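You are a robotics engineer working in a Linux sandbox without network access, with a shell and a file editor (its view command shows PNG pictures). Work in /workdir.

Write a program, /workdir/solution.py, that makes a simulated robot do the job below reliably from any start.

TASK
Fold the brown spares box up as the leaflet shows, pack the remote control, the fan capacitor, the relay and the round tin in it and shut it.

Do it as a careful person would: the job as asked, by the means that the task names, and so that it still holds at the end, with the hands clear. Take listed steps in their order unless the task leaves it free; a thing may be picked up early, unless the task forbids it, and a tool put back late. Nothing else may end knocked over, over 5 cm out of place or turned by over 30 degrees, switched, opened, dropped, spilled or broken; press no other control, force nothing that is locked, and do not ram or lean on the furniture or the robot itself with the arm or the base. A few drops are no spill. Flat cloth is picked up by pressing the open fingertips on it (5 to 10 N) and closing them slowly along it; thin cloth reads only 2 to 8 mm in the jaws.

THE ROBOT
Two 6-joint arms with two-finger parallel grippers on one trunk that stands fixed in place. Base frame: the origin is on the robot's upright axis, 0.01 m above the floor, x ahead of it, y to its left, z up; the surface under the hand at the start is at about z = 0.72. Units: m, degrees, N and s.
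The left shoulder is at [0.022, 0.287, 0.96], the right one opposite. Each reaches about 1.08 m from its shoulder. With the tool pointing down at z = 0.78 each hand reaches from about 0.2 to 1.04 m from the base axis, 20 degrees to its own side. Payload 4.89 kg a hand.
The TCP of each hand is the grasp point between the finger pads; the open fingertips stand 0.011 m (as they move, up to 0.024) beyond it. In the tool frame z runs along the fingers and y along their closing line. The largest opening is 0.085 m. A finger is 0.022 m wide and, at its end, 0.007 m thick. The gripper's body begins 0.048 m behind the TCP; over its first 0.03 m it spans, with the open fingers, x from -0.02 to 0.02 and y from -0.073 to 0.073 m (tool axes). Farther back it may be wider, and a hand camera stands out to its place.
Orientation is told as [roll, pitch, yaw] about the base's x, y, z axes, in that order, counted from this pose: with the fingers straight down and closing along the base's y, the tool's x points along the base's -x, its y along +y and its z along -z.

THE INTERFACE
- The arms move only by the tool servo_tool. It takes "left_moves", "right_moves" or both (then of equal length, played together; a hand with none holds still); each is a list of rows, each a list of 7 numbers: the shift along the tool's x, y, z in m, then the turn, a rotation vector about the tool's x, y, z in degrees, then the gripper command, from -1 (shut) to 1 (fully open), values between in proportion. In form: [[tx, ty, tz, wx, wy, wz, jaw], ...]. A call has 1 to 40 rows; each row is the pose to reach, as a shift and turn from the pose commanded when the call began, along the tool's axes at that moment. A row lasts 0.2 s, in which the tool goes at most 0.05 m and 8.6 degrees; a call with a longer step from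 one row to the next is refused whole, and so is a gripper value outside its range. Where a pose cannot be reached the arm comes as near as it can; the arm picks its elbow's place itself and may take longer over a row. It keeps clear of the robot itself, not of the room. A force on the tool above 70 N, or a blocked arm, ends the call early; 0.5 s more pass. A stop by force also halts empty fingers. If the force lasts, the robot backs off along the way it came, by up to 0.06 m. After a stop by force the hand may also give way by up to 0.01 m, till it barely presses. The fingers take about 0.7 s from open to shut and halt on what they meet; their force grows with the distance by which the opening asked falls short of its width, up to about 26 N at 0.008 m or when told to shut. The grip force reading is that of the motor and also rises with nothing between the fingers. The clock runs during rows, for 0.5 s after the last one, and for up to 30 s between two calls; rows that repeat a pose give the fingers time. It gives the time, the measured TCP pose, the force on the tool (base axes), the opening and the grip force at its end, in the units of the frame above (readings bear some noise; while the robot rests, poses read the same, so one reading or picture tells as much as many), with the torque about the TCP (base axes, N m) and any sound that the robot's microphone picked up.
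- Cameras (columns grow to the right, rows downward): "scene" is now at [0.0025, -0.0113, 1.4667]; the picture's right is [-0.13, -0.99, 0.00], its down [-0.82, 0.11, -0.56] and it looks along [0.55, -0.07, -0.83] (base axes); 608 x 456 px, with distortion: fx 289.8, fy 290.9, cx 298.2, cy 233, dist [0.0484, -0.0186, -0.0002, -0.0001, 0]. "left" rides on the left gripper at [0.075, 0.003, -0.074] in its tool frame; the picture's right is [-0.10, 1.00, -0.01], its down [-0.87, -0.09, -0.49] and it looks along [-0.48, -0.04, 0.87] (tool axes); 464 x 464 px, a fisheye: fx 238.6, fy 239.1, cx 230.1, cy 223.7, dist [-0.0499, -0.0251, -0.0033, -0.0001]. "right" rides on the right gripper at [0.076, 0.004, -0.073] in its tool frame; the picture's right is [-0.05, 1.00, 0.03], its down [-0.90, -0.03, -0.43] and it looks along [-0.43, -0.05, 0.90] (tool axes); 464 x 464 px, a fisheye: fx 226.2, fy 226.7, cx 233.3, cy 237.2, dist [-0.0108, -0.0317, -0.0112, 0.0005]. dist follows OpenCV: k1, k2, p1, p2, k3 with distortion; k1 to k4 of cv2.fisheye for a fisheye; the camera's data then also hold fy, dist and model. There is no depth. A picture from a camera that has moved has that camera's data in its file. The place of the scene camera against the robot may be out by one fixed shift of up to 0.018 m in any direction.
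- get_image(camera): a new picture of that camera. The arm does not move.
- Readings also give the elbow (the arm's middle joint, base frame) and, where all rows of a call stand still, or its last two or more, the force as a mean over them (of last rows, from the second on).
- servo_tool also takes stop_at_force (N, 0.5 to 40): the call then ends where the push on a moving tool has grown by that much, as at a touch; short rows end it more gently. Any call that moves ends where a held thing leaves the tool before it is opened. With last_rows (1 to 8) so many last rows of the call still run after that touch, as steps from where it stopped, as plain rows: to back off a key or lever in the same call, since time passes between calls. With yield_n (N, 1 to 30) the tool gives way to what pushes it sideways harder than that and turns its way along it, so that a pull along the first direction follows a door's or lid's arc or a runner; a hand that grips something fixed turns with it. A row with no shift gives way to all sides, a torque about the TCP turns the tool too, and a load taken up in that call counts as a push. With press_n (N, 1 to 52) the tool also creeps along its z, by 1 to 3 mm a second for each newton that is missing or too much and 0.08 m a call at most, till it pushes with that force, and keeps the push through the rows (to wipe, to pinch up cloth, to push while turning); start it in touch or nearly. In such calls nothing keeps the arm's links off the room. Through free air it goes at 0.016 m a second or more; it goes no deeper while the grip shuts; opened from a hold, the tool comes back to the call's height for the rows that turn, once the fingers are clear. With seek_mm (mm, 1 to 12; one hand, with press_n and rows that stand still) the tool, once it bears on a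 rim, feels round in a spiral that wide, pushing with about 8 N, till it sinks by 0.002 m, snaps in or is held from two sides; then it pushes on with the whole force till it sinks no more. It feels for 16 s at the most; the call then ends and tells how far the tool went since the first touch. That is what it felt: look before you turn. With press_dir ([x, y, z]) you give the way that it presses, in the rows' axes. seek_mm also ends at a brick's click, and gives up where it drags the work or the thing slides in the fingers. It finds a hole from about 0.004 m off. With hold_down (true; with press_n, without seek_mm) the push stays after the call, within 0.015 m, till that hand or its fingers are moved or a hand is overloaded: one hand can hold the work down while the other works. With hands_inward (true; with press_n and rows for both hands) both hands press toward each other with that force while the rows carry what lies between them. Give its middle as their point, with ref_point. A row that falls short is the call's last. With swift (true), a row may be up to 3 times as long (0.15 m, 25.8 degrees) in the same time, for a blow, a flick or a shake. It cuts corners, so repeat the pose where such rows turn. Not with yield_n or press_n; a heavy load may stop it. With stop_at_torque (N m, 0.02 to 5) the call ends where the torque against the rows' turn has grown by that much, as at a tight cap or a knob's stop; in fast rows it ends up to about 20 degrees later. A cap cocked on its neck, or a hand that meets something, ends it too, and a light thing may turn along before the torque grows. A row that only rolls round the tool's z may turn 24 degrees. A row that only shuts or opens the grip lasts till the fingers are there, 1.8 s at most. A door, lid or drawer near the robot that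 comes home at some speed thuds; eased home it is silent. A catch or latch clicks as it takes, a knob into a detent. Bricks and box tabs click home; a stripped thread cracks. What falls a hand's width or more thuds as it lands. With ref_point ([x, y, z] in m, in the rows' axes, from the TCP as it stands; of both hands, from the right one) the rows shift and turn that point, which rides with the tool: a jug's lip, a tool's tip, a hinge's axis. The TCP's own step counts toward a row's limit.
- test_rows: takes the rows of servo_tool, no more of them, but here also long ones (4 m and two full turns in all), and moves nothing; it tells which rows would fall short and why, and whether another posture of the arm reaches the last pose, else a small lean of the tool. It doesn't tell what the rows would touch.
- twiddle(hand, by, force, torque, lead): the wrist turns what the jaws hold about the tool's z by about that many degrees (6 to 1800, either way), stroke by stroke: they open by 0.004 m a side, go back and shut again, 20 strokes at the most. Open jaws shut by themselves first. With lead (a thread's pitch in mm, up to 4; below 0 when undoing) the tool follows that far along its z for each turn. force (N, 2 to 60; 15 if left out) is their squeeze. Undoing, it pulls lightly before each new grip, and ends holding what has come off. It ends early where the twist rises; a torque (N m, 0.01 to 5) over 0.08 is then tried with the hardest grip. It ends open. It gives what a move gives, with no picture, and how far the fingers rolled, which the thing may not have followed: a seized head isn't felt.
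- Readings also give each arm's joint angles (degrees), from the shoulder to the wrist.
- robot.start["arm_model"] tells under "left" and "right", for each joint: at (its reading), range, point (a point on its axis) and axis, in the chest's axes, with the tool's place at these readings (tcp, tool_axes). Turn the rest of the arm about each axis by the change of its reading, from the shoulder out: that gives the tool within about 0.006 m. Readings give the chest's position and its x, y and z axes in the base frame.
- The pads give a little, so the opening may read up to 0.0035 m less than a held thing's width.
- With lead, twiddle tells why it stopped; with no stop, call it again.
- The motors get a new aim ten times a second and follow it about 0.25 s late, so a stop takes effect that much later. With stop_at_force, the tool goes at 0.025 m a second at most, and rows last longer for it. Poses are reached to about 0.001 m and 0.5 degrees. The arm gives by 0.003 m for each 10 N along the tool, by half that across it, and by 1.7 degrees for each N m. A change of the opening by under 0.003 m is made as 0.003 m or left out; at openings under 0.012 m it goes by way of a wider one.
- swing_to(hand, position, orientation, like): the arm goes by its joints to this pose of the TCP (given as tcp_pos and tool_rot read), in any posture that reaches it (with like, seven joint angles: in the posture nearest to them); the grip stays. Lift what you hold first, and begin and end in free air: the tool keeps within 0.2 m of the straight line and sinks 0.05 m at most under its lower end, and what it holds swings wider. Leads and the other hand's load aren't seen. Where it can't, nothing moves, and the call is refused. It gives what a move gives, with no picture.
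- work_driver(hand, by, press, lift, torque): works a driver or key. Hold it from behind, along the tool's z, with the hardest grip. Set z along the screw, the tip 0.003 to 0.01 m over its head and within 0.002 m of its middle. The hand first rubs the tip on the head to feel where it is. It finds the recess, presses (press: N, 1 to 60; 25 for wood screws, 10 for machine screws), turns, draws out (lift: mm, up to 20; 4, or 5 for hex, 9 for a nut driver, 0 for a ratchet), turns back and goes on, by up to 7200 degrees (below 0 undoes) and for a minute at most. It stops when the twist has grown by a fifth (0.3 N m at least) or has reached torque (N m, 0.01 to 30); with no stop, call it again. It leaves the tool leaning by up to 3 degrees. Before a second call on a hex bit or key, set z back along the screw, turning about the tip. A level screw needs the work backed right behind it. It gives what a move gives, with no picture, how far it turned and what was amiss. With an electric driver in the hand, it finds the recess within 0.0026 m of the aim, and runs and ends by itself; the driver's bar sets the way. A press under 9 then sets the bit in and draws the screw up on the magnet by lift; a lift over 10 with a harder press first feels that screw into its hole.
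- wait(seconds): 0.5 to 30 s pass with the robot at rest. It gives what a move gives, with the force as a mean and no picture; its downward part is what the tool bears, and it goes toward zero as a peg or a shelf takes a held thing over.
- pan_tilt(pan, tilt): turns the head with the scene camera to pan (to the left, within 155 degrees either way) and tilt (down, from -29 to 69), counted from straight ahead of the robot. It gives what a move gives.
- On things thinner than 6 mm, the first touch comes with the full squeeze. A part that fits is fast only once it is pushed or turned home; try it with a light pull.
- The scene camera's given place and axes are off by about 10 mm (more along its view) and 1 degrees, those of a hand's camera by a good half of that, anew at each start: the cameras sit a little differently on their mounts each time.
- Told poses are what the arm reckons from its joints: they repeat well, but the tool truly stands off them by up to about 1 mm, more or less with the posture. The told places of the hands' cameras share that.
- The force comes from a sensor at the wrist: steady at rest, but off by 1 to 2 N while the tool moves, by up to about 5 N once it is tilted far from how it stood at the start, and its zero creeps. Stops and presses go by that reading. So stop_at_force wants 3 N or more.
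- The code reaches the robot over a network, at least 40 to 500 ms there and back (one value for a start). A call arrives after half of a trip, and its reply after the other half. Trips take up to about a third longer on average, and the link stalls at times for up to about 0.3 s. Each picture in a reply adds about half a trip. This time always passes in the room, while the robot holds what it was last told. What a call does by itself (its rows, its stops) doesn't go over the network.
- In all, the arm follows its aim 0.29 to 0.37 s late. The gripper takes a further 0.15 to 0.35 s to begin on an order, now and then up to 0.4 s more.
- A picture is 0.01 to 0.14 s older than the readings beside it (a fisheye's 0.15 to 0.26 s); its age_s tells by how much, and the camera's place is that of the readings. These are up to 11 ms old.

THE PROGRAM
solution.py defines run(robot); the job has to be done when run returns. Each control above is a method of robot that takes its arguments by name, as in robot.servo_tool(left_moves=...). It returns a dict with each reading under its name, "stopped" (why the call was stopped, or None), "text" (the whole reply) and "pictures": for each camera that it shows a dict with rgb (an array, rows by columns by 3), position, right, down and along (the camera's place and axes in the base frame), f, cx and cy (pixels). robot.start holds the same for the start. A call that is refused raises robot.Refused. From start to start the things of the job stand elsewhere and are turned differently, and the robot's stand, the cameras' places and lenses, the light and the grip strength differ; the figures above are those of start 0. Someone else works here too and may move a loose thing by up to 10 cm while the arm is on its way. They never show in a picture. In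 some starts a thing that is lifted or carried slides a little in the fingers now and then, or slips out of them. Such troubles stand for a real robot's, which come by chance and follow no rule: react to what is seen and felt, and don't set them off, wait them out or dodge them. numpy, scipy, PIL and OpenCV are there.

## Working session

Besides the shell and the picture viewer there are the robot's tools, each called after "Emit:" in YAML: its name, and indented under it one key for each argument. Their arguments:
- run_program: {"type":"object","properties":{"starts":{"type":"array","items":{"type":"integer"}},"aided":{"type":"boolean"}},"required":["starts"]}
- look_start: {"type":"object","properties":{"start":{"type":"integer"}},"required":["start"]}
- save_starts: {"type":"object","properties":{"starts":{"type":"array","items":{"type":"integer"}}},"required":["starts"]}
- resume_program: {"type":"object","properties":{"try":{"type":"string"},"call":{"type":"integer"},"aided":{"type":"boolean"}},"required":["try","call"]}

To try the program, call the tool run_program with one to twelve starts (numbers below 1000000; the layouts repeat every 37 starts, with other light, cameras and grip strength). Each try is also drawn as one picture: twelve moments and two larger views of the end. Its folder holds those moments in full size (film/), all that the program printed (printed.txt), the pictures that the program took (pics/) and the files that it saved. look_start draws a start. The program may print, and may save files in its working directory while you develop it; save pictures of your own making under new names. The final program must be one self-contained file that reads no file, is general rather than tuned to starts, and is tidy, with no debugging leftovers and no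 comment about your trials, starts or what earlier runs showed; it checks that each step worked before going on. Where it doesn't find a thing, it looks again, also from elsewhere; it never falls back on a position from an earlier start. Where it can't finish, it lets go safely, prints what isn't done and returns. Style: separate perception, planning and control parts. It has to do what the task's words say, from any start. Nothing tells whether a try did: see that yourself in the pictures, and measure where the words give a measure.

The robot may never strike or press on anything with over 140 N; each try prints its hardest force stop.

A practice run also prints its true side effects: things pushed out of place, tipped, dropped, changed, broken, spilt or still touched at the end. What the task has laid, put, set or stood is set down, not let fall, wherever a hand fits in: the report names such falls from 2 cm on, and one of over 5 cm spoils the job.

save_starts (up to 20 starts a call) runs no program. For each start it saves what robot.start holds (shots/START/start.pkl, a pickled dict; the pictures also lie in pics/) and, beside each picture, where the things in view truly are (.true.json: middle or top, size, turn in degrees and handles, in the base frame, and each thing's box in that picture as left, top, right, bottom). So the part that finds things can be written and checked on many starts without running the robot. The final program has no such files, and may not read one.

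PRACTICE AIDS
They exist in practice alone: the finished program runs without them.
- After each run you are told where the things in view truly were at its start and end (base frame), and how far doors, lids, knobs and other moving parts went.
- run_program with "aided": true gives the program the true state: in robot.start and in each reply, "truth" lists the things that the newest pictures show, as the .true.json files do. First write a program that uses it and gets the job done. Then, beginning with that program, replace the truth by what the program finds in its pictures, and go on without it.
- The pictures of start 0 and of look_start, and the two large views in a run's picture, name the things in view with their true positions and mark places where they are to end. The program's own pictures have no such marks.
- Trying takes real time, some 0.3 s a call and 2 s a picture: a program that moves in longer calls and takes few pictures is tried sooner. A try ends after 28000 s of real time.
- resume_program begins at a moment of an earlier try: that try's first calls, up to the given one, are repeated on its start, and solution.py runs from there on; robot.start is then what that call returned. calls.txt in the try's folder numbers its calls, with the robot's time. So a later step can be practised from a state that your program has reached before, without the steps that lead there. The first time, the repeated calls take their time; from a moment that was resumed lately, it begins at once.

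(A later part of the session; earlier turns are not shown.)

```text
truly, at the end (base frame, m): brown spares box middle [0.691, 0.178, 0.736], turned -52.0 degrees; remote control middle [0.512, -0.183, 0.749], turned -14.0 degrees; brown spares box inside top [0.693, 0.179, 0.738], turned -52.0 degrees; fan capacitor middle [0.445, -0.089, 0.748], turned 167.0 degrees; relay middle [0.428, -0.156, 0.75], turned 106.0 degrees; round tin middle [0.406, -0.219, 0.748], turned 72.0 degrees; brown spares box wall top middle [0.637, 0.135, 0.79], turned to 83.8 degrees (shut 90.0, open 0.0); brown spares box inner wall middle [0.64, 0.138, 0.764], turned to 95.4 degrees (shut 90.0, open 0.0); brown spares box front wall middle [0.635, 0.133, 0.763], turned to 89.5 degrees (shut 90.0, open 0.0); brown spares box right front ear middle [0.679, 0.082, 0.763], turned to 89.6 degrees (shut 90.0, open 0.0); brown spares box lid flap middle [0.866, 0.314, 0.88], turned to 1.3 degrees (shut 90.0, open 0.0); brown spares box right side middle [0.751, 0.101, 0.763], turned to 89.2 degrees (shut 90.0, open 0.0); brown spares box left side middle [0.632, 0.254, 0.763], turned to 89.2 degrees (shut 90.0, open 0.0); brown spares box right back ear middle [0.786, 0.166, 0.763], turned to 91.5 degrees (shut 90.0, open 0.0); brown spares box left back ear middle [0.703, 0.273, 0.763], turned to 91.0 degrees (shut 90.0, open 0.0); brown spares box back wall middle [0.763, 0.234, 0.755], turned to 43.4 degrees (shut 90.0, open 0.0)
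truly, parts that move: brown spares box left front ear turns from 90 (shut) to 0 (open) degrees: -0 at the start, -25.7 to 145 on the way, 89.6 at the end; brown spares box front wall turns from 90 (shut) to 0 (open) degrees: -0 at the start, -0 to 93 on the way, 89.5 at the end; brown spares box wall top turns from 90 (shut) to 0 (open) degrees: -0 at the start, -0 to 89.7 on the way, 83.8 at the end; brown spares box inner wall turns from 90 (shut) to 0 (open) degrees: -0 at the start, -0 to 121.4 on the way, 95.4 at the end; brown spares box left side turns from 90 (shut) to 0 (open) degrees: -0 at the start, -0 to 145.4 on the way, 89.2 at the end; brown spares box right front ear turns from 90 (shut) to 0 (open) degrees: -0 at the start, -23.1 to 147.5 on the way, 89.6 at the end; brown spares box left back ear turns from 90 (shut) to 0 (open) degrees: 0 at the start, -25.6 to 157.1 on the way, 91 at the end; brown spares box back wall turns from 90 (shut) to 0 (open) degrees: -0 at the start, -1.6 to 43.4 on the way, 43.4 at the end
fold up the back wall: the fold isn't seen to have stayed
fold up the back wall: the fold isn't seen to have stayed
fold up the back wall: the fold isn't seen to have stayed

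start 1: the program ran to its end; ended at 856 s after 384 calls; force stops 1, the hardest at 70 N; side effects: the hand isn't clear of spares box; picture: runs/060_start1/film.png
truly, at the start (base frame, m): brown spares box middle [0.484, 0.466, 0.731], turned -2.0 degrees; remote control middle [0.447, 0.152, 0.742], turned 162.0 degrees; brown spares box inside top [0.485, 0.468, 0.733], turned -2.0 degrees; fan capacitor middle [0.537, 0.089, 0.744], turned 82.0 degrees; relay middle [0.529, 0.158, 0.746], turned 60.0 degrees; round tin middle [0.522, 0.218, 0.742], turned -110.0 degrees; brown spares box left back ear middle [0.365, 0.568, 0.731], turned to 0.0 degrees (shut 90.0, open 0.0); brown spares box left side middle [0.361, 0.471, 0.731], turned to 0.0 degrees (shut 90.0, open 0.0); blue picking tray middle [0.505, 0.161, 0.736], turned 172.0 degrees; brown spares box back wall middle [0.488, 0.564, 0.731], turned to -0.0 degrees (shut 90.0, open 0.0); brown spares box left lid wing middle [0.38, 0.665, 0.731], turned to 0.0 degrees (shut 90.0, open 0.0); brown spares box left front ear middle [0.358, 0.373, 0.731], turned to -0.0 degrees (shut 90.0, open 0.0); brown spares box lid middle [0.492, 0.657, 0.731], turned to 0.0 degrees (shut 90.0, open 0.0); brown spares box front wall middle [0.48, 0.368, 0.731], turned to -0.0 degrees (shut 90.0, open 0.0); brown spares box wall top middle [0.479, 0.338, 0.731], turned to -0.0 degrees (shut 90.0, open 0.0); brown spares box right back ear middle [0.611, 0.559, 0.731], turned to 0.0 degrees (shut 90.0, open 0.0)
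truly, at the end (base frame, m): brown spares box middle [0.49, 0.474, 0.731], turned -18.0 degrees; remote control middle [0.447, 0.152, 0.742], turned 162.0 degrees; brown spares box inside top [0.49, 0.476, 0.733], turned -18.0 degrees; fan capacitor middle [0.537, 0.089, 0.744], turned 82.0 degrees; relay middle [0.529, 0.158, 0.746], turned 60.0 degrees; round tin middle [0.522, 0.218, 0.742], turned -110.0 degrees; brown spares box wall top middle [0.469, 0.409, 0.785], turned to 84.4 degrees (shut 90.0, open 0.0); brown spares box inner wall middle [0.47, 0.413, 0.759], turned to 94.8 degrees (shut 90.0, open 0.0); brown spares box front wall middle [0.468, 0.406, 0.758], turned to 89.5 degrees (shut 90.0, open 0.0); brown spares box left side middle [0.397, 0.504, 0.758], turned to 89.1 degrees (shut 90.0, open 0.0); brown spares box right side middle [0.582, 0.445, 0.758], turned to 89.2 degrees (shut 90.0, open 0.0); brown spares box lid flap middle [0.556, 0.686, 0.875], turned to 1.3 degrees (shut 90.0, open 0.0); brown spares box left back ear middle [0.445, 0.559, 0.758], turned to 91.9 degrees (shut 90.0, open 0.0); brown spares box right back ear middle [0.574, 0.518, 0.758], turned to 91.5 degrees (shut 90.0, open 0.0); brown spares box back wall middle [0.517, 0.561, 0.75], turned to 43.5 degrees (shut 90.0, open 0.0); brown spares box left lid wing middle [0.431, 0.661, 0.816], turned to -0.1 degrees (shut 90.0, open 0.0)
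truly, parts that move: brown spares box left back ear turns from 90 (shut) to 0 (open) degrees: 0 at the start, -24.4 to 158.3 on the way, 91.9 at the end; brown spares box left side turns from 90 (shut) to 0 (open) degrees: 0 at the start, 0 to 145 on the way, 89.1 at the end; brown spares box back wall turns from 90 (shut) to 0 (open) degrees: -0 at the start, -1.6 to 43.5 on the way, 43.5 at the end; brown spares box left lid wing turns from 90 (shut) to 0 (open) degrees: 0 at the start, -0.1 to 0 on the way, -0.1 at the end; brown spares box left front ear turns from 90 (shut) to 0 (open) degrees: -0 at the start, -24.4 to 145.1 on the way, 89.6 at the end; brown spares box lid turns from 90 (shut) to 0 (open) degrees: 0 at the start, -1.8 to 10.2 on the way, 0.4 at the end; brown spares box front wall turns from 90 (shut) to 0 (open) degrees: -0 at the start, -0 to 92.7 on the way, 89.5 at the end; brown spares box wall top turns from 90 (shut) to 0 (open) degrees: -0 at the start, -0 to 90.1 on the way, 84.4 at the end
fold up the front wall: stopped in row 3 (left hand): the force on the tool passed its limit at 70 N (the readings are from after the stop); the commanded pose is now the measured one
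fold up the back wall: the fold isn't seen to have stayed
fold up the back wall: the fold isn't seen to have stayed
fold up the back wall: the fold isn't seen to have stayed

start 2: the program ran to its end; ended at 900 s after 407 calls; force stops 0; side effects: the hand isn't clear of spares box; picture: runs/060_start2/film.png
truly, at the start (base frame, m): brown spares box middle [0.725, 0.167, 0.731], turned -29.0 degrees; remote control middle [0.421, -0.116, 0.742], turned -32.0 degrees; brown spares box inside top [0.726, 0.168, 0.732], turned -29.0 degrees; fan capacitor middle [0.431, -0.015, 0.743], turned 144.0 degrees; relay middle [0.378, -0.048, 0.744], turned 25.0 degrees; round tin middle [0.346, -0.094, 0.742], turned -147.0 degrees; blue picking tray middle [0.409, -0.067, 0.736], turned -44.0 degrees; brown spares box left side middle [0.618, 0.227, 0.731], turned to 0.0 degrees (shut 90.0, open 0.0); brown spares box inner wall middle [0.648, 0.03, 0.731], turned to 0.0 degrees (shut 90.0, open 0.0); brown spares box left front ear middle [0.57, 0.142, 0.731], turned to -0.0 degrees (shut 90.0, open 0.0); brown spares box left back ear middle [0.666, 0.312, 0.731], turned to 0.0 degrees (shut 90.0, open 0.0); brown spares box wall top middle [0.662, 0.055, 0.731], turned to -0.0 degrees (shut 90.0, open 0.0); brown spares box front wall middle [0.677, 0.081, 0.731], turned to -0.0 degrees (shut 90.0, open 0.0); brown spares box back wall middle [0.773, 0.252, 0.731], turned to -0.0 degrees (shut 90.0, open 0.0); brown spares box left lid wing middle [0.723, 0.391, 0.731], turned to 0.0 degrees (shut 90.0, open 0.0); brown spares box right front ear middle [0.785, 0.021, 0.731], turned to -0.0 degrees (shut 90.0, open 0.0)
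truly, at the end (base frame, m): brown spares box middle [0.726, 0.171, 0.731], turned 14.0 degrees; remote control middle [0.421, -0.116, 0.742], turned -32.0 degrees; brown spares box inside top [0.725, 0.173, 0.732], turned 14.0 degrees; fan capacitor middle [0.431, -0.015, 0.743], turned 144.0 degrees; relay middle [0.378, -0.048, 0.744], turned 25.0 degrees; round tin middle [0.346, -0.094, 0.742], turned -147.0 degrees; brown spares box inner wall middle [0.742, 0.108, 0.759], turned to 97.9 degrees (shut 90.0, open 0.0); brown spares box front wall middle [0.743, 0.101, 0.758], turned to 89.5 degrees (shut 90.0, open 0.0); brown spares box wall top middle [0.743, 0.104, 0.784], turned to 81.3 degrees (shut 90.0, open 0.0); brown spares box right front ear middle [0.808, 0.121, 0.758], turned to 89.6 degrees (shut 90.0, open 0.0); brown spares box right side middle [0.82, 0.195, 0.758], turned to 89.1 degrees (shut 90.0, open 0.0); brown spares box left side middle [0.632, 0.147, 0.758], turned to 89.1 degrees (shut 90.0, open 0.0); brown spares box right back ear middle [0.775, 0.253, 0.758], turned to 91.4 degrees (shut 90.0, open 0.0); brown spares box left back ear middle [0.644, 0.219, 0.758], turned to 92.1 degrees (shut 90.0, open 0.0); brown spares box right lid wing middle [0.775, 0.341, 0.825], turned to 95.1 degrees (shut 90.0, open 0.0); brown spares box back wall middle [0.703, 0.26, 0.748], turned to 40.6 degrees (shut 90.0, open 0.0)
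truly, parts that move: brown spares box left side turns from 90 (shut) to 0 (open) degrees: 0 at the start, 0 to 144.6 on the way, 89.1 at the end; brown spares box inner wall turns from 90 (shut) to 0 (open) degrees: 0 at the start, 0 to 121.8 on the way, 97.9 at the end; brown spares box left front ear turns from 90 (shut) to 0 (open) degrees: -0 at the start, -23.3 to 145.1 on the way, 89.6 at the end; brown spares box left back ear turns from 90 (shut) to 0 (open) degrees: 0 at the start, -23.3 to 158.7 on the way, 92.1 at the end; brown spares box wall top turns from 90 (shut) to 0 (open) degrees: -0 at the start, -0.3 to 89.9 on the way, 81.3 at the end; brown spares box front wall turns from 90 (shut) to 0 (open) degrees: -0 at the start, -0 to 93 on the way, 89.5 at the end; brown spares box back wall turns from 90 (shut) to 0 (open) degrees: -0 at the start, -1.5 to 42.1 on the way, 40.6 at the end; brown spares box left lid wing turns from 90 (shut) to 0 (open) degrees: 0 at the start, -0.4 to 109.6 on the way, 50.7 at the end
fold in the lid's left wing: the fold isn't seen to have stayed
fold in the lid's left wing: the fold isn't seen to have stayed
fold in the lid's left wing: the fold isn't seen to have stayed

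start 3: the program ran to its end; ended at 771 s after 345 calls; force stops 0; side effects: none; picture: runs/060_start3/film.png
truly, at the start (base frame, m): brown spares box middle [0.702, 0.052, 0.729], turned -53.0 degrees; remote control middle [0.432, -0.231, 0.741], turned 27.0 degrees; brown spares box inside top [0.703, 0.053, 0.731], turned -53.0 degrees; fan capacitor middle [0.517, -0.301, 0.742], turned 17.0 degrees; relay middle [0.5, -0.163, 0.743], turned 100.0 degrees; round tin middle [0.511, -0.215, 0.74], turned -43.0 degrees; blue picking tray middle [0.474, -0.238, 0.734], turned -166.0 degrees; brown spares box left front ear middle [0.55, 0.093, 0.729], turned to -0.0 degrees (shut 90.0, open 0.0); brown spares box left side middle [0.628, 0.151, 0.729], turned to 0.0 degrees (shut 90.0, open 0.0); brown spares box front wall middle [0.623, -0.006, 0.729], turned to -0.0 degrees (shut 90.0, open 0.0); brown spares box wall top middle [0.599, -0.024, 0.729], turned to -0.0 degrees (shut 90.0, open 0.0); brown spares box inner wall middle [0.575, -0.041, 0.729], turned to -0.0 degrees (shut 90.0, open 0.0); brown spares box left back ear middle [0.707, 0.209, 0.729], turned to 0.0 degrees (shut 90.0, open 0.0); brown spares box back wall middle [0.781, 0.111, 0.729], turned to -0.0 degrees (shut 90.0, open 0.0); brown spares box right front ear middle [0.697, -0.104, 0.729], turned to -0.0 degrees (shut 90.0, open 0.0); brown spares box right side middle [0.775, -0.046, 0.729], turned to 0.0 degrees (shut 90.0, open 0.0)
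truly, at the end (base frame, m): brown spares box middle [0.722, 0.051, 0.729], turned -60.0 degrees; remote control middle [0.432, -0.231, 0.741], turned 27.0 degrees; brown spares box inside top [0.723, 0.052, 0.731], turned -60.0 degrees; fan capacitor middle [0.517, -0.301, 0.742], turned 17.0 degrees; relay middle [0.5, -0.163, 0.743], turned 100.0 degrees; round tin middle [0.511, -0.215, 0.74], turned -43.0 degrees; brown spares box wall top middle [0.662, 0.017, 0.783], turned to 83.9 degrees (shut 90.0, open 0.0); brown spares box inner wall middle [0.665, 0.019, 0.757], turned to 95.3 degrees (shut 90.0, open 0.0); brown spares box front wall middle [0.659, 0.015, 0.756], turned to 89.5 degrees (shut 90.0, open 0.0); brown spares box right front ear middle [0.696, -0.042, 0.756], turned to 89.6 degrees (shut 90.0, open 0.0); brown spares box left side middle [0.674, 0.135, 0.756], turned to 89.2 degrees (shut 90.0, open 0.0); brown spares box lid flap middle [0.914, 0.161, 0.874], turned to 1.3 degrees (shut 90.0, open 0.0); brown spares box right side middle [0.77, -0.033, 0.756], turned to 89.2 degrees (shut 90.0, open 0.0); brown spares box left back ear middle [0.746, 0.143, 0.756], turned to 92.8 degrees (shut 90.0, open 0.0); brown spares box right back ear middle [0.814, 0.026, 0.756], turned to 90.9 degrees (shut 90.0, open 0.0); brown spares box left lid wing middle [0.805, 0.228, 0.814], turned to 0.0 degrees (shut 90.0, open 0.0)
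truly, parts that move: brown spares box left front ear turns from 90 (shut) to 0 (open) degrees: -0 at the start, -24 to 143.9 on the way, 89.6 at the end; brown spares box left side turns from 90 (shut) to 0 (open) degrees: 0 at the start, 0 to 144.8 on the way, 89.2 at the end; brown spares box front wall turns from 90 (shut) to 0 (open) degrees: -0 at the start, -0 to 92.8 on the way, 89.5 at the end; brown spares box wall top turns from 90 (shut) to 0 (open) degrees: -0 at the start, -0 to 89.7 on the way, 83.9 at the end; brown spares box inner wall turns from 90 (shut) to 0 (open) degrees: -0 at the start, -0 to 122 on the way, 95.3 at the end; brown spares box left back ear turns from 90 (shut) to 0 (open) degrees: 0 at the start, -24 to 159.6 on the way, 92.8 at the end; brown spares box back wall turns from 90 (shut) to 0 (open) degrees: -0 at the start, -1.5 to -0 on the way, -0.1 at the end; brown spares box right front ear turns from 90 (shut) to 0 (open) degrees: -0 at the start, -24.9 to 147.6 on the way, 89.6 at the end
fold up the back wall: the fold isn't seen to have stayed
fold up the back wall: the fold isn't seen to have stayed
fold up the back wall: the fold isn't seen to have stayed

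start 16: the program ran to its end; ended at 1137 s after 580 calls; force stops 0; side effects: none; picture: runs/060_start16/film.png
truly, at the start (base frame, m): brown spares box middle [0.762, 0.037, 0.737], turned -56.0 degrees; remote control middle [0.639, -0.313, 0.748], turned 63.0 degrees; brown spares box inside top [0.763, 0.038, 0.739], turned -56.0 degrees; fan capacitor middle [0.715, -0.286, 0.749], turned -174.0 degrees; relay middle [0.634, -0.248, 0.751], turned -98.0 degrees; round tin middle [0.57, -0.241, 0.749], turned 150.0 degrees; brown spares box left front ear middle [0.613, 0.086, 0.737], turned to -0.0 degrees (shut 90.0, open 0.0); blue picking tray middle [0.639, -0.286, 0.742], turned -107.0 degrees; brown spares box left side middle [0.694, 0.14, 0.737], turned to 0.0 degrees (shut 90.0, open 0.0); brown spares box inner wall middle [0.631, -0.05, 0.737], turned to 0.0 degrees (shut 90.0, open 0.0); brown spares box wall top middle [0.655, -0.033, 0.737], turned to -0.0 degrees (shut 90.0, open 0.0); brown spares box front wall middle [0.68, -0.017, 0.737], turned to -0.0 degrees (shut 90.0, open 0.0); brown spares box left back ear middle [0.775, 0.194, 0.737], turned to 0.0 degrees (shut 90.0, open 0.0); brown spares box right front ear middle [0.749, -0.119, 0.737], turned to -0.0 degrees (shut 90.0, open 0.0); brown spares box back wall middle [0.844, 0.092, 0.737], turned to -0.0 degrees (shut 90.0, open 0.0); brown spares box right side middle [0.83, -0.065, 0.737], turned to 0.0 degrees (shut 90.0, open 0.0)
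truly, at the end (base frame, m): brown spares box middle [0.689, 0.033, 0.737], turned 3.0 degrees; remote control middle [0.688, 0.07, 0.747], turned 93.0 degrees; brown spares box inside top [0.689, 0.035, 0.739], turned 3.0 degrees; fan capacitor middle [0.638, 0.008, 0.748], turned -87.0 degrees; relay middle [0.694, 0.01, 0.75], turned -86.0 degrees; round tin middle [0.747, 0.015, 0.748], turned 169.0 degrees; brown spares box wall top middle [0.693, -0.035, 0.791], turned to 80.2 degrees (shut 90.0, open 0.0); brown spares box lid flap middle [0.693, -0.027, 0.767], turned to 86.9 degrees (shut 90.0, open 0.0); brown spares box inner wall middle [0.693, -0.031, 0.765], turned to 99.0 degrees (shut 90.0, open 0.0); brown spares box front wall middle [0.693, -0.038, 0.764], turned to 89.5 degrees (shut 90.0, open 0.0); brown spares box lid middle [0.689, 0.04, 0.79], turned to 92.9 degrees (shut 90.0, open 0.0); brown spares box right lid wing middle [0.779, 0.043, 0.77], turned to 94.0 degrees (shut 90.0, open 0.0); brown spares box right side middle [0.786, 0.039, 0.764], turned to 89.4 degrees (shut 90.0, open 0.0); brown spares box right back ear middle [0.752, 0.106, 0.764], turned to 89.6 degrees (shut 90.0, open 0.0); brown spares box back wall middle [0.685, 0.106, 0.764], turned to 87.7 degrees (shut 90.0, open 0.0); brown spares box left lid wing middle [0.599, 0.032, 0.77], turned to 94.7 degrees (shut 90.0, open 0.0)
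truly, parts that move: brown spares box left front ear turns from 90 (shut) to 0 (open) degrees: -0 at the start, -24.6 to 145.5 on the way, 89.6 at the end; brown spares box left side turns from 90 (shut) to 0 (open) degrees: 0 at the start, 0 to 145 on the way, 89.4 at the end; brown spares box inner wall turns from 90 (shut) to 0 (open) degrees: 0 at the start, 0 to 121.7 on the way, 99 at the end; brown spares box wall top turns from 90 (shut) to 0 (open) degrees: -0 at the start, -0 to 89.5 on the way, 80.2 at the end; brown spares box front wall turns from 90 (shut) to 0 (open) degrees: -0 at the start, -0 to 92.9 on the way, 89.5 at the end; brown spares box left back ear turns from 90 (shut) to 0 (open) degrees: 0 at the start, -24.6 to 158.9 on the way, 89.6 at the end; brown spares box right front ear turns from 90 (shut) to 0 (open) degrees: -0 at the start, -24.3 to 145.7 on the way, 89.6 at the end; brown spares box back wall turns from 90 (shut) to 0 (open) degrees: -0 at the start, -1.6 to 90.5 on the way, 87.7 at the end
fold up the back wall: the fold isn't seen to have stayed
fold in the lid's right wing: the fold isn't seen to have stayed
pack the fan capacitor: a finger met something
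```

```bash
cd /workdir; ./S 060_start3 9 9 | grep -v 'w85.0F' | head -42; echo; ./S 060_start21 9 9 | grep -v 'w85.0F' | head -60
```

```text
STEP 9 fold up the back wall call=241 t=545/821
  245 R(-0.7 -68.7 6.9)w9.2F(-0.4 2.2 3.0) press_n=2 
  246 R(-0.6 -68.5 7.3)w9.2 moved(0.1 -1.6 0.1) tilt8 
  247 L(-108.2 291.7 12.6) tilt8 
  248 L(-66.1 280.3 12.7)F(-2.6 -2.2 0.3) tilt8 
  249 R(-0.2 -68.1 7.2)w9.2F(0.1 -0.4 4.4) LID=5 
  250 R(-0.4 -68.7 7.1)w9.2F(0.3 -7.0 26.4) press_n=25 
  251 L(-68.5 55.4 206.2) LID=10 moved(0.8 2.0 -0.6) 
  252 seconds=5 
  253 L(-68.4 248.5 106.9)F(-2.5 -2.0 0.7) Fr(-0.4 -1.6 25.1) LID=0 
  254 L(-116.4 261.2 107.0)F(-2.4 -2.8 0.5) 
 LOOK23 err(-0.3 0.5 0.1 0.1) IW=90/92 BW=42/-0 BW:42.3
  CHEAT
 LOOK24 err(-0.2 0.2 0.1 0.0) IW=90/92 BW=42/-0 BW:41.8
  CHEAT
 LOOK25 err(-0.5 0.7 0.1 0.1) IW=90/92 BW=43/-0 BW:42.5
  CHEAT
PRINT fold up the back wall: the fold isn't seen to have stayed
  267 R(-0.8 -68.7 6.9)w9.2F(-0.8 0.4 3.1) press_n=2 
  268 R(-0.8 -67.5 7.7)w30.3 WT=87 moved(-0.9 -2.4 0.3) 
  274 R(0.4 -68.5 7.4)w9.2 IW=94 moved(0.2 3.3 -0.1) 
  275 R(0.4 -68.3 7.3)w9.2F(0.4 -7.1 25.2) press_n=25 
 LOOK26 None
  CHEAT
  281 L(-109.8 287.8 80.0)F(-2.2 -2.8 0.4) 
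  282 L(-109.4 287.5 22.4)F(-2.5 -2.2 1.0) 
  283 R(0.6 -68.2 7.2)w9.2 press_n=2 
  284 R(0.4 -68.6 7.5)w9.2 tilt8 
  285 L(-107.3 289.8 12.6) tilt8 
  286 L(-64.5 277.8 12.8)F(-2.7 -2.3 0.7) tilt8 
  287 R(0.4 -68.5 7.0)w9.2F(-1.0 0.3 2.8) LID=-2 
  288 R(0.4 -68.5 6.9)w9.2F(-0.3 -6.3 25.7) press_n=25 
  289 L(-65.9 55.2 206.2) LID=9 
  290 seconds=5 
  291 L(-66.4 247.5 106.3)F(-2.3 -2.8 0.7) LID=0 
 LOOK27 err(-0.3 0.4 0.1 0.3) WT=90/87 IW=90/94 BW=44/-0 BW:43.6
  CHEAT
 LOOK28 err(-0.3 0.6 0.1 0.2) WT=90/87 IW=90/94 BW=43/-0 BW:43.4
  CHEAT
 LOOK29 err(-0.2 0.5 0.1 0.2) WT=90/87 IW=90/94 BW=44/-0 BW:44.0
  CHEAT
PRINT fold up the back wall: the fold isn't seen to have stayed

STEP 9 fold up the back wall call=240 t=520/826
  244 R(-0.1 -67.7 7.1)w9.2 press_n=2 
  245 R(-0.2 -68.7 7.3)w9.2 tilt8 
  246 L(-107.8 291.3 12.4) tilt8 
  247 L(-64.2 279.0 12.9) tilt8 
  248 R(0.2 -68.3 7.4)w9.2 LID=5 moved(0.9 -0.4 -0.8) 
  249 R(-0.0 -68.2 7.0)w9.2F(0.7 -8.4 24.0) press_n=25 
  250 L(-68.0 55.7 207.6) LID=10 FL=2 moved(0.1 1.8 0.1) 
  251 seconds=5 
  252 L(-67.5 248.2 107.5) LID=0 
  253 L(-115.2 260.9 107.3) Fr(1.6 -3.4 24.8) 
 LOOK23 err(0.0 1.7 -0.2 -0.3) IW=90/92 LBE=94/91 BW=42/-0 BW:42.4
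  CHEAT
 LOOK24 err(0.7 2.2 -0.2 -0.1) IW=90/92 BW=43/-0 BW:42.8
  CHEAT
 LOOK25 err(0.3 1.4 -0.2 -0.3) IW=90/92 BW=42/-0 BW:42.4
  CHEAT
PRINT fold up the back wall: the fold isn't seen to have stayed
  266 R(-0.4 -67.8 6.6)w9.2F(-0.1 0.8 2.8) press_n=2 moved(-0.5 -1.6 0.4) 
  267 R(0.0 -67.7 7.0)w30.0 WT=87 
  273 R(-0.3 -67.9 7.1)w9.2 IW=94 moved(0.2 1.8 -0.2) 
  274 R(-0.3 -67.9 7.0)w9.2F(0.7 -7.7 24.8) press_n=25 
 LOOK26 None
  CHEAT
  282 R(-0.0 -68.0 7.0)w9.2F(0.3 -0.7 4.4) press_n=2 
  283 R(0.1 -68.2 7.4)w9.2 tilt8 
  284 L(-110.6 288.4 12.4) tilt8 
  285 L(-67.3 277.1 12.1) tilt8 
  286 R(-0.1 -68.2 7.0)w9.2F(0.5 -0.9 2.8) LID=-2 
  287 R(-0.0 -68.1 7.0)w9.2F(0.7 -8.1 24.8) press_n=25 
  288 L(-66.7 54.0 205.4) LID=10 
  289 seconds=5 
  290 L(-67.8 246.1 106.1) LID=0 
 LOOK27 err(0.0 0.8 -0.2 -0.2) WT=90/87 IW=90/94 BW=44/-0 BW:43.9
  CHEAT
  296 L(-67.9 139.9 224.6)w84.8 Fr(0.2 -3.0 25.5) 
 LOOK28 err(0.5 2.3 -0.2 -0.1) WT=90/87 IW=90/94 BW=45/-0 BW:44.6
  CHEAT
 LOOK29 err(0.3 1.2 -0.2 -0.3) WT=90/87 IW=90/94 BW=44/-0 BW:44.1
  CHEAT
PRINT fold up the back wall: the fold isn't seen to have stayed
  304 R(-0.3 -67.9 6.8)w9.2 press_n=2 
  312 R(0.3 -68.0 6.6)w9.2F(1.0 -8.4 26.6) press_n=25 
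 LOOK30 None
  CHEAT
  317 L(-106.9 76.6 130.1)w84.8 moved(0.2 1.6 -0.5) 
  320 R(0.8 -68.0 6.6)w9.2F(1.3 0.0 3.2) press_n=2 
  321 R(0.3 -68.1 7.2)w9.2 tilt7 
  322 L(-109.8 288.4 12.7) tilt7 
  323 L(-66.2 276.8 12.7) tilt7 
  324 R(0.5 -67.7 6.7)w9.2 LID=-2 
  325 R(0.4 -67.7 6.6)w9.2F(1.1 -8.8 25.4) press_n=25 
  326 L(-66.1 54.6 206.2) LID=9 
  327 seconds=5 
  328 L(-65.9 247.2 106.2) Fr(0.8 -3.6 24.6) LID=0 
 LOOK31 err(-0.2 1.1 -0.2 -0.5) WT=90/85 IW=90/95 BW=44/-0 BW:43.8
  CHEAT
 LOOK32 err(0.6 2.2 -0.2 -0.3) WT=90/85 IW=90/95 BW=45/-0 BW:44.5
  CHEAT
 LOOK33 err(0.4 1.2 -0.2 -0.4) WT=90/85 IW=90/95 BW=44/-0 BW:44.2
```

```bash
cd /workdir && ./S 060_start26 5 6 | grep -v 'w85.0F' | head -120
```

```text
STEP 5 fold up the front wall call=122 t=249/371
  123 L(-0.6 45.8 7.4) press_n=2 
  128 R(48.3 -87.1 130.9)w84.8F(2.7 -3.6 -0.6) 
 LOOK15 err(-0.0 0.2 -0.6 0.3) RFE=87/84
  131 R(48.3 -87.1 130.8)w84.8F(3.0 -3.6 -0.5) 
  136 R(69.0 -69.9 18.0)w2.8 RFE=87 
  137 R(70.3 -63.9 15.2)w3.2F(3.5 -2.4 2.1) RS=78 RFE=83 FW=43 moved(3.4 -12.2 -4.7) tilt44 
  138 seconds=1 tilt44 
  139 R(69.7 -72.7 18.3)w2.8 RS=81 RFE=80 FW=20 moved(2.2 23.5 -2.1) 
 LOOK16 err(-0.2 0.9 -0.6 -0.0) LFE=85/83 RFE=87/80 FW:19.2
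  CHEAT
  149 L(0.1 45.3 6.7)F(-5.0 -2.8 29.8) press_n=30 
  151 R(-17.9 -84.9 141.4)w85.3F(1.9 -3.6 -1.0) 
 LOOK17 err(0.2 -0.1 -0.6 0.2) 
  154 R(-17.8 -85.0 141.5)w85.3F(1.7 -3.8 -1.0) 
  155 R(-7.8 -142.7 106.9)F(1.5 -3.0 -1.4) 
  156 R(0.2 -208.9 81.1)F(2.1 -2.9 -1.2) 
  157 R(0.2 -211.7 79.6)F(2.2 -2.6 -1.1) 
  158 R(1.3 -213.5 13.6)F(2.2 -3.6 -0.4) 
  159 R(0.9 -177.4 12.4)F(2.3 -3.1 -1.1) 
  160 R(0.5 -156.2 33.8)F(2.1 -4.0 -1.5) FW=30 WT=2 IW=2 
  161 R(0.5 -116.7 67.9)F(1.8 -4.8 -1.4) LS=82 RFE=83 FW=61 WT=4 IW=4 
  162 R(0.7 -80.9 31.4)F(2.3 -7.4 0.8) LFE=89 RFE=89 FW=89 WT=-1 IW=1 
  163 seconds=4 
  164 R(-0.4 -183.0 31.6)F(1.9 -3.4 -0.7) LFE=84 FW=48 
  165 R(-0.3 -183.7 78.9)F(2.3 -3.2 -1.5) 
  166 R(29.8 -125.1 151.7)w85.3F(2.2 -3.2 -1.2) 
 LOOK18 err(0.5 0.8 -0.6 -0.1) RFE=81/89 FW:47.8
  CHEAT
 END True err(0.0 0.0 -0.6 0.0) 
STEP 6 roll the front wall over and lock it call=168 t=345/506
  169 R(29.7 -125.0 151.8)w85.3F(2.0 -2.8 -1.1) 
  170 R(11.2 -156.1 105.4)w30.0F(2.1 -2.9 -0.9) 
  171 R(-0.3 -185.2 78.9)w30.0F(2.2 -3.3 -0.6) 
  172 R(-0.6 -184.9 51.9)w30.0F(2.1 -3.1 -0.5) 
  173 R(-0.5 -184.8 52.1)w30.0F(2.3 -3.2 -0.7) 
  174 R(-0.5 -104.4 81.7)w57.5F(1.9 -3.2 -1.1) LFE=89 FW=87 WT=4 IW=3 
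  175 R(-0.3 -81.0 79.8)w58.4F(1.5 -4.7 1.8) LFE=103 RFE=102 FW=92 WT=12 IW=10 
  176 R(0.2 -62.0 63.8)w58.4F(1.0 -4.7 3.0) LFE=107 RFE=106 WT=42 IW=14 
  177 R(0.3 -53.4 47.7)w55.6F(1.2 -4.9 8.1) LFE=103 RFE=104 WT=44 IW=40 
  178 R(0.4 -52.2 43.7)w51.2F(0.2 -6.6 16.6) WT=38 IW=55 
  179 R(0.5 -53.3 42.4)w45.6F(-1.4 -6.8 21.8) LFE=100 RFE=100 WT=30 IW=71 
  180 R(0.4 -56.0 28.6)w36.8 LS=85 RS=85 LFE=89 RFE=89 FW=88 WT=45 IW=87 !! stopped in row 4 (right hand): the held thing left the tool; the commanded pose is now the mea
  181 R(0.7 -59.3 23.8)w28.4F(0.9 1.3 4.8) IW=102 
  182 R(0.7 -61.4 22.6)w23.7 WT=47 IW=108 !! stopped in row 2 (right hand): the held thing left the tool; the commanded pose is now the measured one
  183 R(0.2 -63.8 21.5)w19.2 LS=88 RS=88 FW=90 IW=116 !! stopped in row 2 (right hand): the held thing left the tool; the commanded pose is now the measured one
  184 R(0.1 -68.4 19.5)w9.2F(-0.0 2.8 -0.1) WT=57 IW=122 
  185 R(0.4 -67.9 19.6)w14.8F(-0.3 3.2 0.9) WT=54 IW=119 
  186 R(0.4 -67.6 14.5)w14.8F(-0.4 2.4 3.0) 
  187 R(0.1 -68.5 13.7)w9.2 WT=58 IW=122 
  188 L(-0.6 44.9 7.2)F(0.8 0.3 2.9) press_n=2 
  191 L(-56.7 -51.2 79.6)F(14.1 29.5 0.8) Fr(-16.0 -31.2 3.8) WT=60 IW=120 moved(-6.5 -3.6 3.3) tilt4 
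  192 L(-57.9 -49.6 73.7)F(8.8 35.5 22.2) Fr(-11.9 -33.2 9.7) moved(-2.9 -6.9 0.3) tilt3 
  193 L(-57.8 -49.6 73.5)F(9.0 35.3 21.5) tilt3 
  194 L(-64.5 -52.6 57.0)F(-0.4 35.6 19.3) Fr(-8.9 -41.2 4.4) press_n=38 moved(5.2 2.7 -0.2) tilt3 
  195 Fl(-1.1 29.9 17.1) R(0.8 -65.0 3.0)w14.8F(1.0 -29.9 -9.0) WT=54 moved(0.5 -4.6 -0.4) 
  196 R(1.1 -68.3 2.9)w9.2F(1.0 -30.8 -9.3) WT=59 BW=-2 moved(-0.0 3.1 -0.2) tilt3 
  197 R(0.9 -66.0 3.4)w13.6F(0.9 -29.6 -9.5) WT=54 moved(-0.1 -1.6 0.4) 
  198 R(0.9 -66.2 3.4)w13.6F(0.6 -29.8 -9.5) 
  199 R(1.0 -68.2 3.9)w9.2F(0.8 -30.1 -9.5) WT=59 moved(0.4 2.9 -0.0) tilt4 
  200 R(0.5 -65.5 3.5)w14.8F(0.8 -30.1 -14.8) WT=56 IW=117 moved(-1.2 -2.9 0.5) 
  201 R(0.5 -65.4 3.5)w15.3F(0.6 -30.6 -14.6) 
  202 R(0.7 -68.5 3.7)w9.2F(0.9 -30.6 -8.9) WT=60 IW=120 moved(1.1 2.5 -0.5) tilt4 
  203 R(1.1 -65.3 3.6)w15.3F(0.8 -30.6 -7.8) WT=54 moved(-0.3 -2.7 0.0) 
  204 R(1.1 -65.3 3.6)w15.3F(0.8 -30.6 -7.7) 
  205 R(1.0 -68.2 3.6)w9.2F(1.9 -31.1 -7.6) WT=60 moved(0.0 2.9 -0.3) tilt4 
  206 R(0.8 -65.3 3.8)w15.3F(1.1 -30.4 -13.8) WT=55 IW=118 moved(-1.0 -2.1 1.2) 
  207 L(-65.6 -50.9 45.0)F(1.3 31.3 7.8) Fr(-2.0 -31.4 -7.3) press_n=2 moved(-1.3 1.6 1.3) 
  208 L(-66.2 -50.8 54.2)F(5.6 33.0 -7.8) Fr(-5.9 -33.4 7.9) moved(-2.7 2.8 2.6) 
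  209 R(2.1 -57.7 17.5)w30.8F(-2.8 -32.8 7.0) WT=48 IW=106 BW=1 moved(2.4 -8.2 -2.7) tilt3 
  210 Fl(-1.6 30.8 7.4) R(1.2 -57.3 24.5)w30.8F(1.1 -31.6 -6.6) moved(0.4 -3.4 -0.3) tilt4 
  211 L(-61.9 -51.8 76.5)F(-6.1 7.2 0.2) Fr(5.4 -7.9 -0.5) IW=112 BW=-2 moved(-10.0 7.2 9.3) tilt4 
  212 L(-84.7 344.6 287.3) Fr(-0.2 -1.0 0.2) IW=108 BW=2 moved(8.0 -0.7 -9.3) tilt5 
  213 R(3.3 -53.8 79.6)w30.8 IW=105 moved(4.9 -3.4 -4.5) tilt13 
  214 R(-17.5 -78.6 145.9)w85.3F(1.4 -2.9 -1.1) LFE=85 RFE=85 FW=53 WT=34 IW=71 moved(-9.4 13.3 1.0) 
 LOOK19 err(0.9 -0.6 -0.6 0.4) LFE=90/85 RFE=90/85 WT=89/34 IW=89/71 FW:52.0
  CHEAT
  217 R(-17.4 -78.6 145.9)w85.3F(1.3 -2.8 -1.1) 
  218 R(-107.2 -76.0 129.7)w85.3F(-0.7 -3.7 -0.5) 
 LOOK20 err(-0.3 0.1 -0.6 0.1)  FW:52.2
  221 R(-107.1 -76.0 129.7)w85.3F(-0.7 -3.6 -0.5) 
  222 R(-66.1 -130.9 146.5)w85.3F(0.6 -4.1 -0.8) 
 LOOK21 err(-0.3 1.2 -0.6 0.3)  FW:53.1
PRINT roll the front wall over and lock it: the fold isn't seen to have stayed
  229 L(-0.5 45.7 6.7)F(-3.3 -2.9 31.6) press_n=30 
  230 R(-67.0 -131.4 146.7)w85.3F(0.8 -3.9 -1.1) 
 LOOK22 err(0.1 1.2 -0.6 0.3) FW=50/52
  235 R(1.4 -183.7 79.6)w30.4F(2.6 -3.9 -0.3) 
  236 R(0.5 -184.0 50.9)w30.4F(2.8 -4.0 -0.7) 
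  237 R(0.5 -184.0 51.1)w30.4F(2.7 -3.9 -0.9) 
  238 R(-0.0 -103.0 81.0)w57.5F(1.7 -2.9 -0.5) 
  239 R(0.0 -79.3 77.5)w57.5F(1.4 -2.8 -0.2) 
  240 R(0.1 -60.6 63.2)w60.3F(2.1 -4.3 3.5) LFE=87 RFE=87 FW=68 WT=40 IW=73 
  241 R(0.3 -53.1 44.3)w59.2F(2.9 -4.5 4.1) RFE=88 FW=81 IW=71 
  242 R(0.2 -51.7 36.9)w54.7F(2.3 -3.6 5.5) LFE=89 FW=83 IW=77 
  243 R(0.6 -52.6 31.4)w48.9F(2.7 -3.8 4.6) FW=86 WT=44 IW=85 
  244 R(0.5 -54.8 27.4)w41.6F(0.7 -3.1 5.0) LFE=91 RFE=91 FW=90 WT=48 IW=93 
  245 R(0.2 -58.8 25.3)w37.2F(0.1 -3.7 5.9) WT=54 IW=100 
  246 R(0.2 -62.0 24.9)w37.2F(0.3 -1.6 8.3) WT=56 IW=104 
  247 R(0.4 -64.5 23.1)w35.1F(0.8 4.0 6.4) LFE=90 RFE=90 WT=57 IW=108 
  248 R(0.5 -63.1 24.3)w34.9 WT=54 !! stopped in row 1 (right hand): the held thing left the tool; the commanded pose is now the measured one
  249 R(0.0 -63.8 24.3)w34.9F(-0.1 8.9 6.0) IW=110 
  250 R(0.3 -64.0 21.0)w35.1F(-1.9 7.0 11.3) WT=56 
  251 R(0.3 -63.9 20.9)w35.1F(-1.7 6.4 12.0) 
  252 L(-0.9 45.9 7.3) press_n=2 BW=0 
  255 L(-65.5 -63.7 78.5) WT=58 IW=109 
  258 L(-64.7 -63.7 57.0)F(-5.5 -1.7 37.3) press_n=38 FW=89 WT=80 IW=88 
  259 R(-0.4 -64.2 19.1)w35.1F(-0.4 0.1 2.9) 
  260 R(-0.3 -64.0 19.0)w35.1F(0.1 0.6 3.0) IW=86 
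  261 R(-0.3 -63.9 19.0)w35.1F(0.7 1.2 2.6) WT=82 moved(1.6 -0.8 -0.1) 
  262 R(-0.3 -63.9 19.0)w35.1F(0.9 1.5 2.6) 
  263 R(-0.3 -63.4 19.0)w35.1 IW=84 
  266 R(-0.2 -63.0 19.0)w35.1F(1.6 1.9 2.6) WT=84 IW=82 
  269 R(-0.3 -62.8 18.9)w35.1F(1.8 2.3 2.7) IW=80 
  270 R(-0.1 -62.5 18.9)w35.1F(1.7 2.7 2.7) WT=86 
  271 L(-64.6 -63.0 57.2)F(0.9 -0.2 3.4) press_n=2 WT=84 
  272 L(-66.0 -63.6 71.8) WT=79 IW=86 
  273 R(-0.1 -53.3 24.4)w34.9F(-1.3 -0.7 4.7) FW=87 WT=66 IW=82 moved(0.3 -10.0 -0.0) !! stopped in row 1 (right hand): the held thing left the tool; the commanded pose i
  274 R(-0.3 -55.2 18.9)w37.7F(3.5 0.7 10.1) WT=71 BW=-2 tilt3 
  275 R(0.1 -45.8 31.2)w33.2F(0.2 0.6 4.5) LS=89 RS=89 WT=60 moved(-1.5 -9.0 0.4) !! stopped in row 3 (right hand): the held thing left the tool; the commanded pose is no
```

```bash
cd /workdir && ./S 060_start7 6 6 | grep -v 'w85.0F' | head -42; for s in 11 16; do ./S 060_start$s 6 6 | grep -v 'w85.0F' | tail -26; done
```

```text
STEP 6 roll the front wall over and lock it call=208 t=526/720
  209 L(-0.6 44.7 6.0)F(0.9 0.3 3.7) press_n=2 
  211 L(-1.1 44.5 79.4) LFE=84 
  217 R(-96.5 0.4 11.5)w2.8 LS=90 LFE=87 
  218 R(-96.7 0.2 11.8)w2.8 moved(-10.8 1.1 9.9) 
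  219 R(-96.7 -0.1 12.3)w30.0 LS=87 LFE=84 
  225 L(-0.2 45.5 4.8)F(-2.1 -2.0 31.2) press_n=30 
 LOOK20 err(1.6 -0.8 -0.5 0.2) LFE=90/84
  CHEAT
  236 R(-0.2 -107.1 86.0)w57.7 LS=85 LFE=89 RFE=89 FW=87 WT=3 IW=3 
  237 R(0.2 -83.5 84.6)w58.5 LFE=91 RFE=91 FW=91 WT=12 IW=10 
  238 R(-0.1 -63.9 68.9)w58.5F(1.1 -0.5 3.0) RS=83 LFE=96 RFE=94 WT=42 IW=14 
  239 R(0.2 -56.2 50.3)w54.0F(-0.8 -0.6 6.3) LFE=99 RFE=99 WT=66 IW=19 
  240 R(0.6 -54.4 44.4)w50.7F(-0.5 -1.1 7.0) RS=85 WT=63 IW=33 
  241 R(0.3 -54.3 38.4)w44.0 LS=87 LFE=95 RFE=95 WT=68 IW=44 !! stopped in row 4 (right hand): the held thing left the tool; the commanded pose is now the measured one
  242 R(0.1 -58.2 30.6)w35.6F(0.2 2.3 2.8) LS=90 RS=90 LFE=90 RFE=90 FW=88 WT=95 IW=37 !! stopped in row 4 (right hand): the held thing left the tool; the commanded pose 
  243 R(-0.1 -60.5 28.6)w28.0F(1.4 2.8 3.7) IW=49 
  244 R(-0.1 -63.7 27.6)w20.4F(0.8 3.3 4.6) WT=97 IW=63 
  245 R(-0.1 -64.5 27.7)w18.8F(1.6 9.5 5.4) WT=90 IW=72 
  246 R(-0.1 -65.2 27.8)w17.6 WT=85 IW=80 
  247 R(0.2 -65.2 27.8)w17.9F(-0.7 5.9 20.3) 
  248 R(0.1 -65.7 27.8)w16.8F(-3.2 6.3 20.9) WT=81 IW=86 
  249 L(-0.7 45.1 6.1)F(2.0 0.4 2.7) press_n=2 IW=87 
  250 L(-1.9 44.1 21.3) WT=80 
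  251 L(-3.4 43.3 79.6) IW=90 
  252 L(63.4 -66.2 79.5) WT=77 IW=93 
  254 L(64.1 -65.4 66.7) IW=95 
  255 L(65.0 -65.6 58.2)F(-4.0 1.2 35.8) press_n=38 WT=75 
  257 R(0.0 -66.6 28.2)w14.3F(-3.1 0.5 1.8) 
  260 R(-0.1 -66.3 27.9)w14.8F(-4.2 0.5 0.1) 
  261 R(-0.1 -66.3 28.6)w14.8F(2.3 2.4 2.6) 
  262 R(-0.1 -66.3 28.6)w14.8F(2.3 2.3 2.6) 
  263 R(-0.2 -66.4 28.6)w14.8F(3.7 2.3 2.4) 
  268 L(64.5 -65.5 59.2)F(2.9 -0.6 4.1) press_n=2 moved(1.7 0.1 0.2) 
  270 R(-0.8 -61.7 28.9)w29.7 IW=76 moved(0.3 -4.7 0.3) 
  271 R(-1.2 -58.6 28.8)w30.0 moved(-0.9 -4.7 -0.1) tilt2 
  273 L(249.0 341.0 264.5) tilt2 
  274 R(-5.5 -54.1 79.9)w30.0 WT=73 IW=74 moved(2.4 -4.5 1.7) tilt15 
  275 R(-49.8 -44.4 155.1)w85.1 LS=86 RS=87 LFE=85 RFE=85 FW=52 WT=55 IW=56 moved(-12.2 17.5 -3.6) 
 LOOK21 err(-1.0 0.8 -0.5 0.2) LFE=90/85 RFE=90/85 FW=50/52 WT=89/55 IW=90/56 FW:50.3
  CHEAT
 LOOK22 err(-0.5 2.0 -0.5 -0.0)  FW:51.7
  232 L(-96.6 0.0 10.9)w2.9 moved(12.6 -5.3 4.5) 
  233 L(-96.7 0.3 11.5)w30.1 LS=86 LFE=85 
  239 L(0.3 45.5 2.4)F(-4.6 -3.5 27.6) press_n=30 
 LOOK21 err(0.0 0.8 -0.6 0.2) 
  249 R(-1.1 -106.6 85.5)w58.0 LFE=89 RFE=89 FW=87 WT=3 IW=3 
  250 R(-0.7 -82.4 83.1)w58.9F(-0.0 -3.2 0.5) LFE=96 RFE=93 FW=91 WT=13 IW=11 
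  251 R(-0.6 -62.8 67.5)w59.2F(0.7 -3.2 2.6) LS=85 LFE=102 RFE=97 WT=44 IW=13 
  252 R(-1.0 -55.2 50.0)w55.6F(-0.5 -2.4 4.0) WT=46 IW=43 
  253 R(-0.6 -53.2 42.9)w50.8F(-0.7 -2.1 7.4) RS=82 LFE=99 RFE=96 WT=40 IW=64 
  254 R(-1.1 -53.9 36.6)w44.5F(0.1 -1.0 4.0) LFE=93 RFE=94 WT=41 IW=75 
  255 R(-0.9 -55.8 33.5)w37.3F(-0.1 -1.0 5.2) RS=84 WT=40 IW=90 
  256 R(-0.9 -59.2 30.9)w30.1F(1.0 -2.5 7.2) LFE=90 RFE=90 FW=89 WT=42 IW=102 
  257 R(-1.3 -61.6 27.6)w23.6F(2.1 4.0 3.8) RS=86 WT=45 IW=110 
  258 R(-1.0 -68.5 23.8)w9.2 LS=88 WT=57 IW=122 
  259 R(-0.9 -66.9 24.7)w14.8F(-1.3 3.5 1.0) RS=88 WT=53 IW=118 
  260 R(-1.3 -66.8 14.7)w14.8F(-1.1 3.2 1.5) IW=121 
  261 R(-1.2 -68.6 14.4)w9.2 WT=58 
  262 L(-0.3 44.6 3.4) press_n=2 
  264 L(-1.0 43.9 78.9) moved(0.6 1.6 -0.2) 
  267 L(64.5 -65.3 66.0) WT=60 
  268 L(64.3 -65.6 59.9)F(-8.0 -0.9 37.1) press_n=38 IW=118 
  269 R(-1.7 -68.3 13.7)w14.0 WT=87 IW=93 !! heard: click, click
  270 R(-1.2 -68.3 12.5)w9.5 LS=89 WT=90 IW=91 
  272 L(63.7 -65.7 58.2) press_n=2 
 LOOK22 err(-0.6 0.7 -0.6 0.0)  FW:89.5
 END True err(-0.6 0.7 -0.6 0.0) 
STEP 6 roll the front wall over and lock it call=171 t=357/537
  177 R(-0.5 -105.3 81.6)w57.9 LFE=89 RFE=89 FW=87 WT=3 
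  178 R(-0.4 -81.1 79.5)w58.8F(0.6 -3.4 1.6) LFE=104 RFE=102 FW=92 WT=12 IW=10 
  179 R(-0.3 -62.5 64.0)w58.8F(0.3 -3.0 1.9) LFE=108 RFE=106 WT=40 IW=13 
  180 R(-0.4 -54.2 48.2)w55.5F(-1.4 -4.0 9.4) WT=51 IW=31 
  181 R(-0.4 -52.3 44.4)w51.6F(0.7 -5.1 16.3) LFE=106 WT=42 IW=49 
  182 R(-0.3 -53.4 43.5)w47.7F(-1.4 -5.1 23.2) RS=83 WT=38 IW=61 
  183 R(-0.5 -53.7 44.1)w39.3F(-0.9 -2.8 30.7) LFE=102 RFE=102 WT=30 IW=76 
  184 R(-0.1 -59.8 23.3)w30.0 LS=86 RS=86 LFE=89 RFE=89 FW=88 WT=50 IW=98 !! stopped in row 4 (right hand): the held thing left the tool; the commanded pose is now the me
  185 R(0.2 -63.3 21.9)w19.2 IW=112 
  186 R(0.0 -68.0 18.9)w9.3 FW=90 WT=58 IW=122 
  187 R(-0.0 -67.1 19.8)w14.7F(1.1 3.5 -0.9) WT=54 IW=119 
  188 R(0.2 -67.3 15.7)w14.7F(0.7 2.9 1.5) 
  189 R(0.0 -67.9 14.0)w9.3 WT=58 IW=121 
  190 L(-1.1 43.0 7.3) press_n=2 
  191 L(-2.0 41.4 19.9) LS=88 RS=88 
  193 L(-65.1 -67.3 78.0) moved(0.3 1.6 0.2) 
  196 L(-65.2 -65.8 59.5)F(-3.5 -7.5 36.5) Fr(0.3 4.3 -1.1) press_n=38 WT=64 IW=116 
  197 R(-0.4 -68.7 14.0)w14.4 WT=89 IW=91 !! heard: click, click
  200 L(-64.7 -65.6 57.9)F(1.0 -0.8 3.4) press_n=2 
 LOOK19 err(0.3 0.9 -0.5 -0.2)  FW:89.6
 END True err(0.3 0.9 -0.5 -0.2) 
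```

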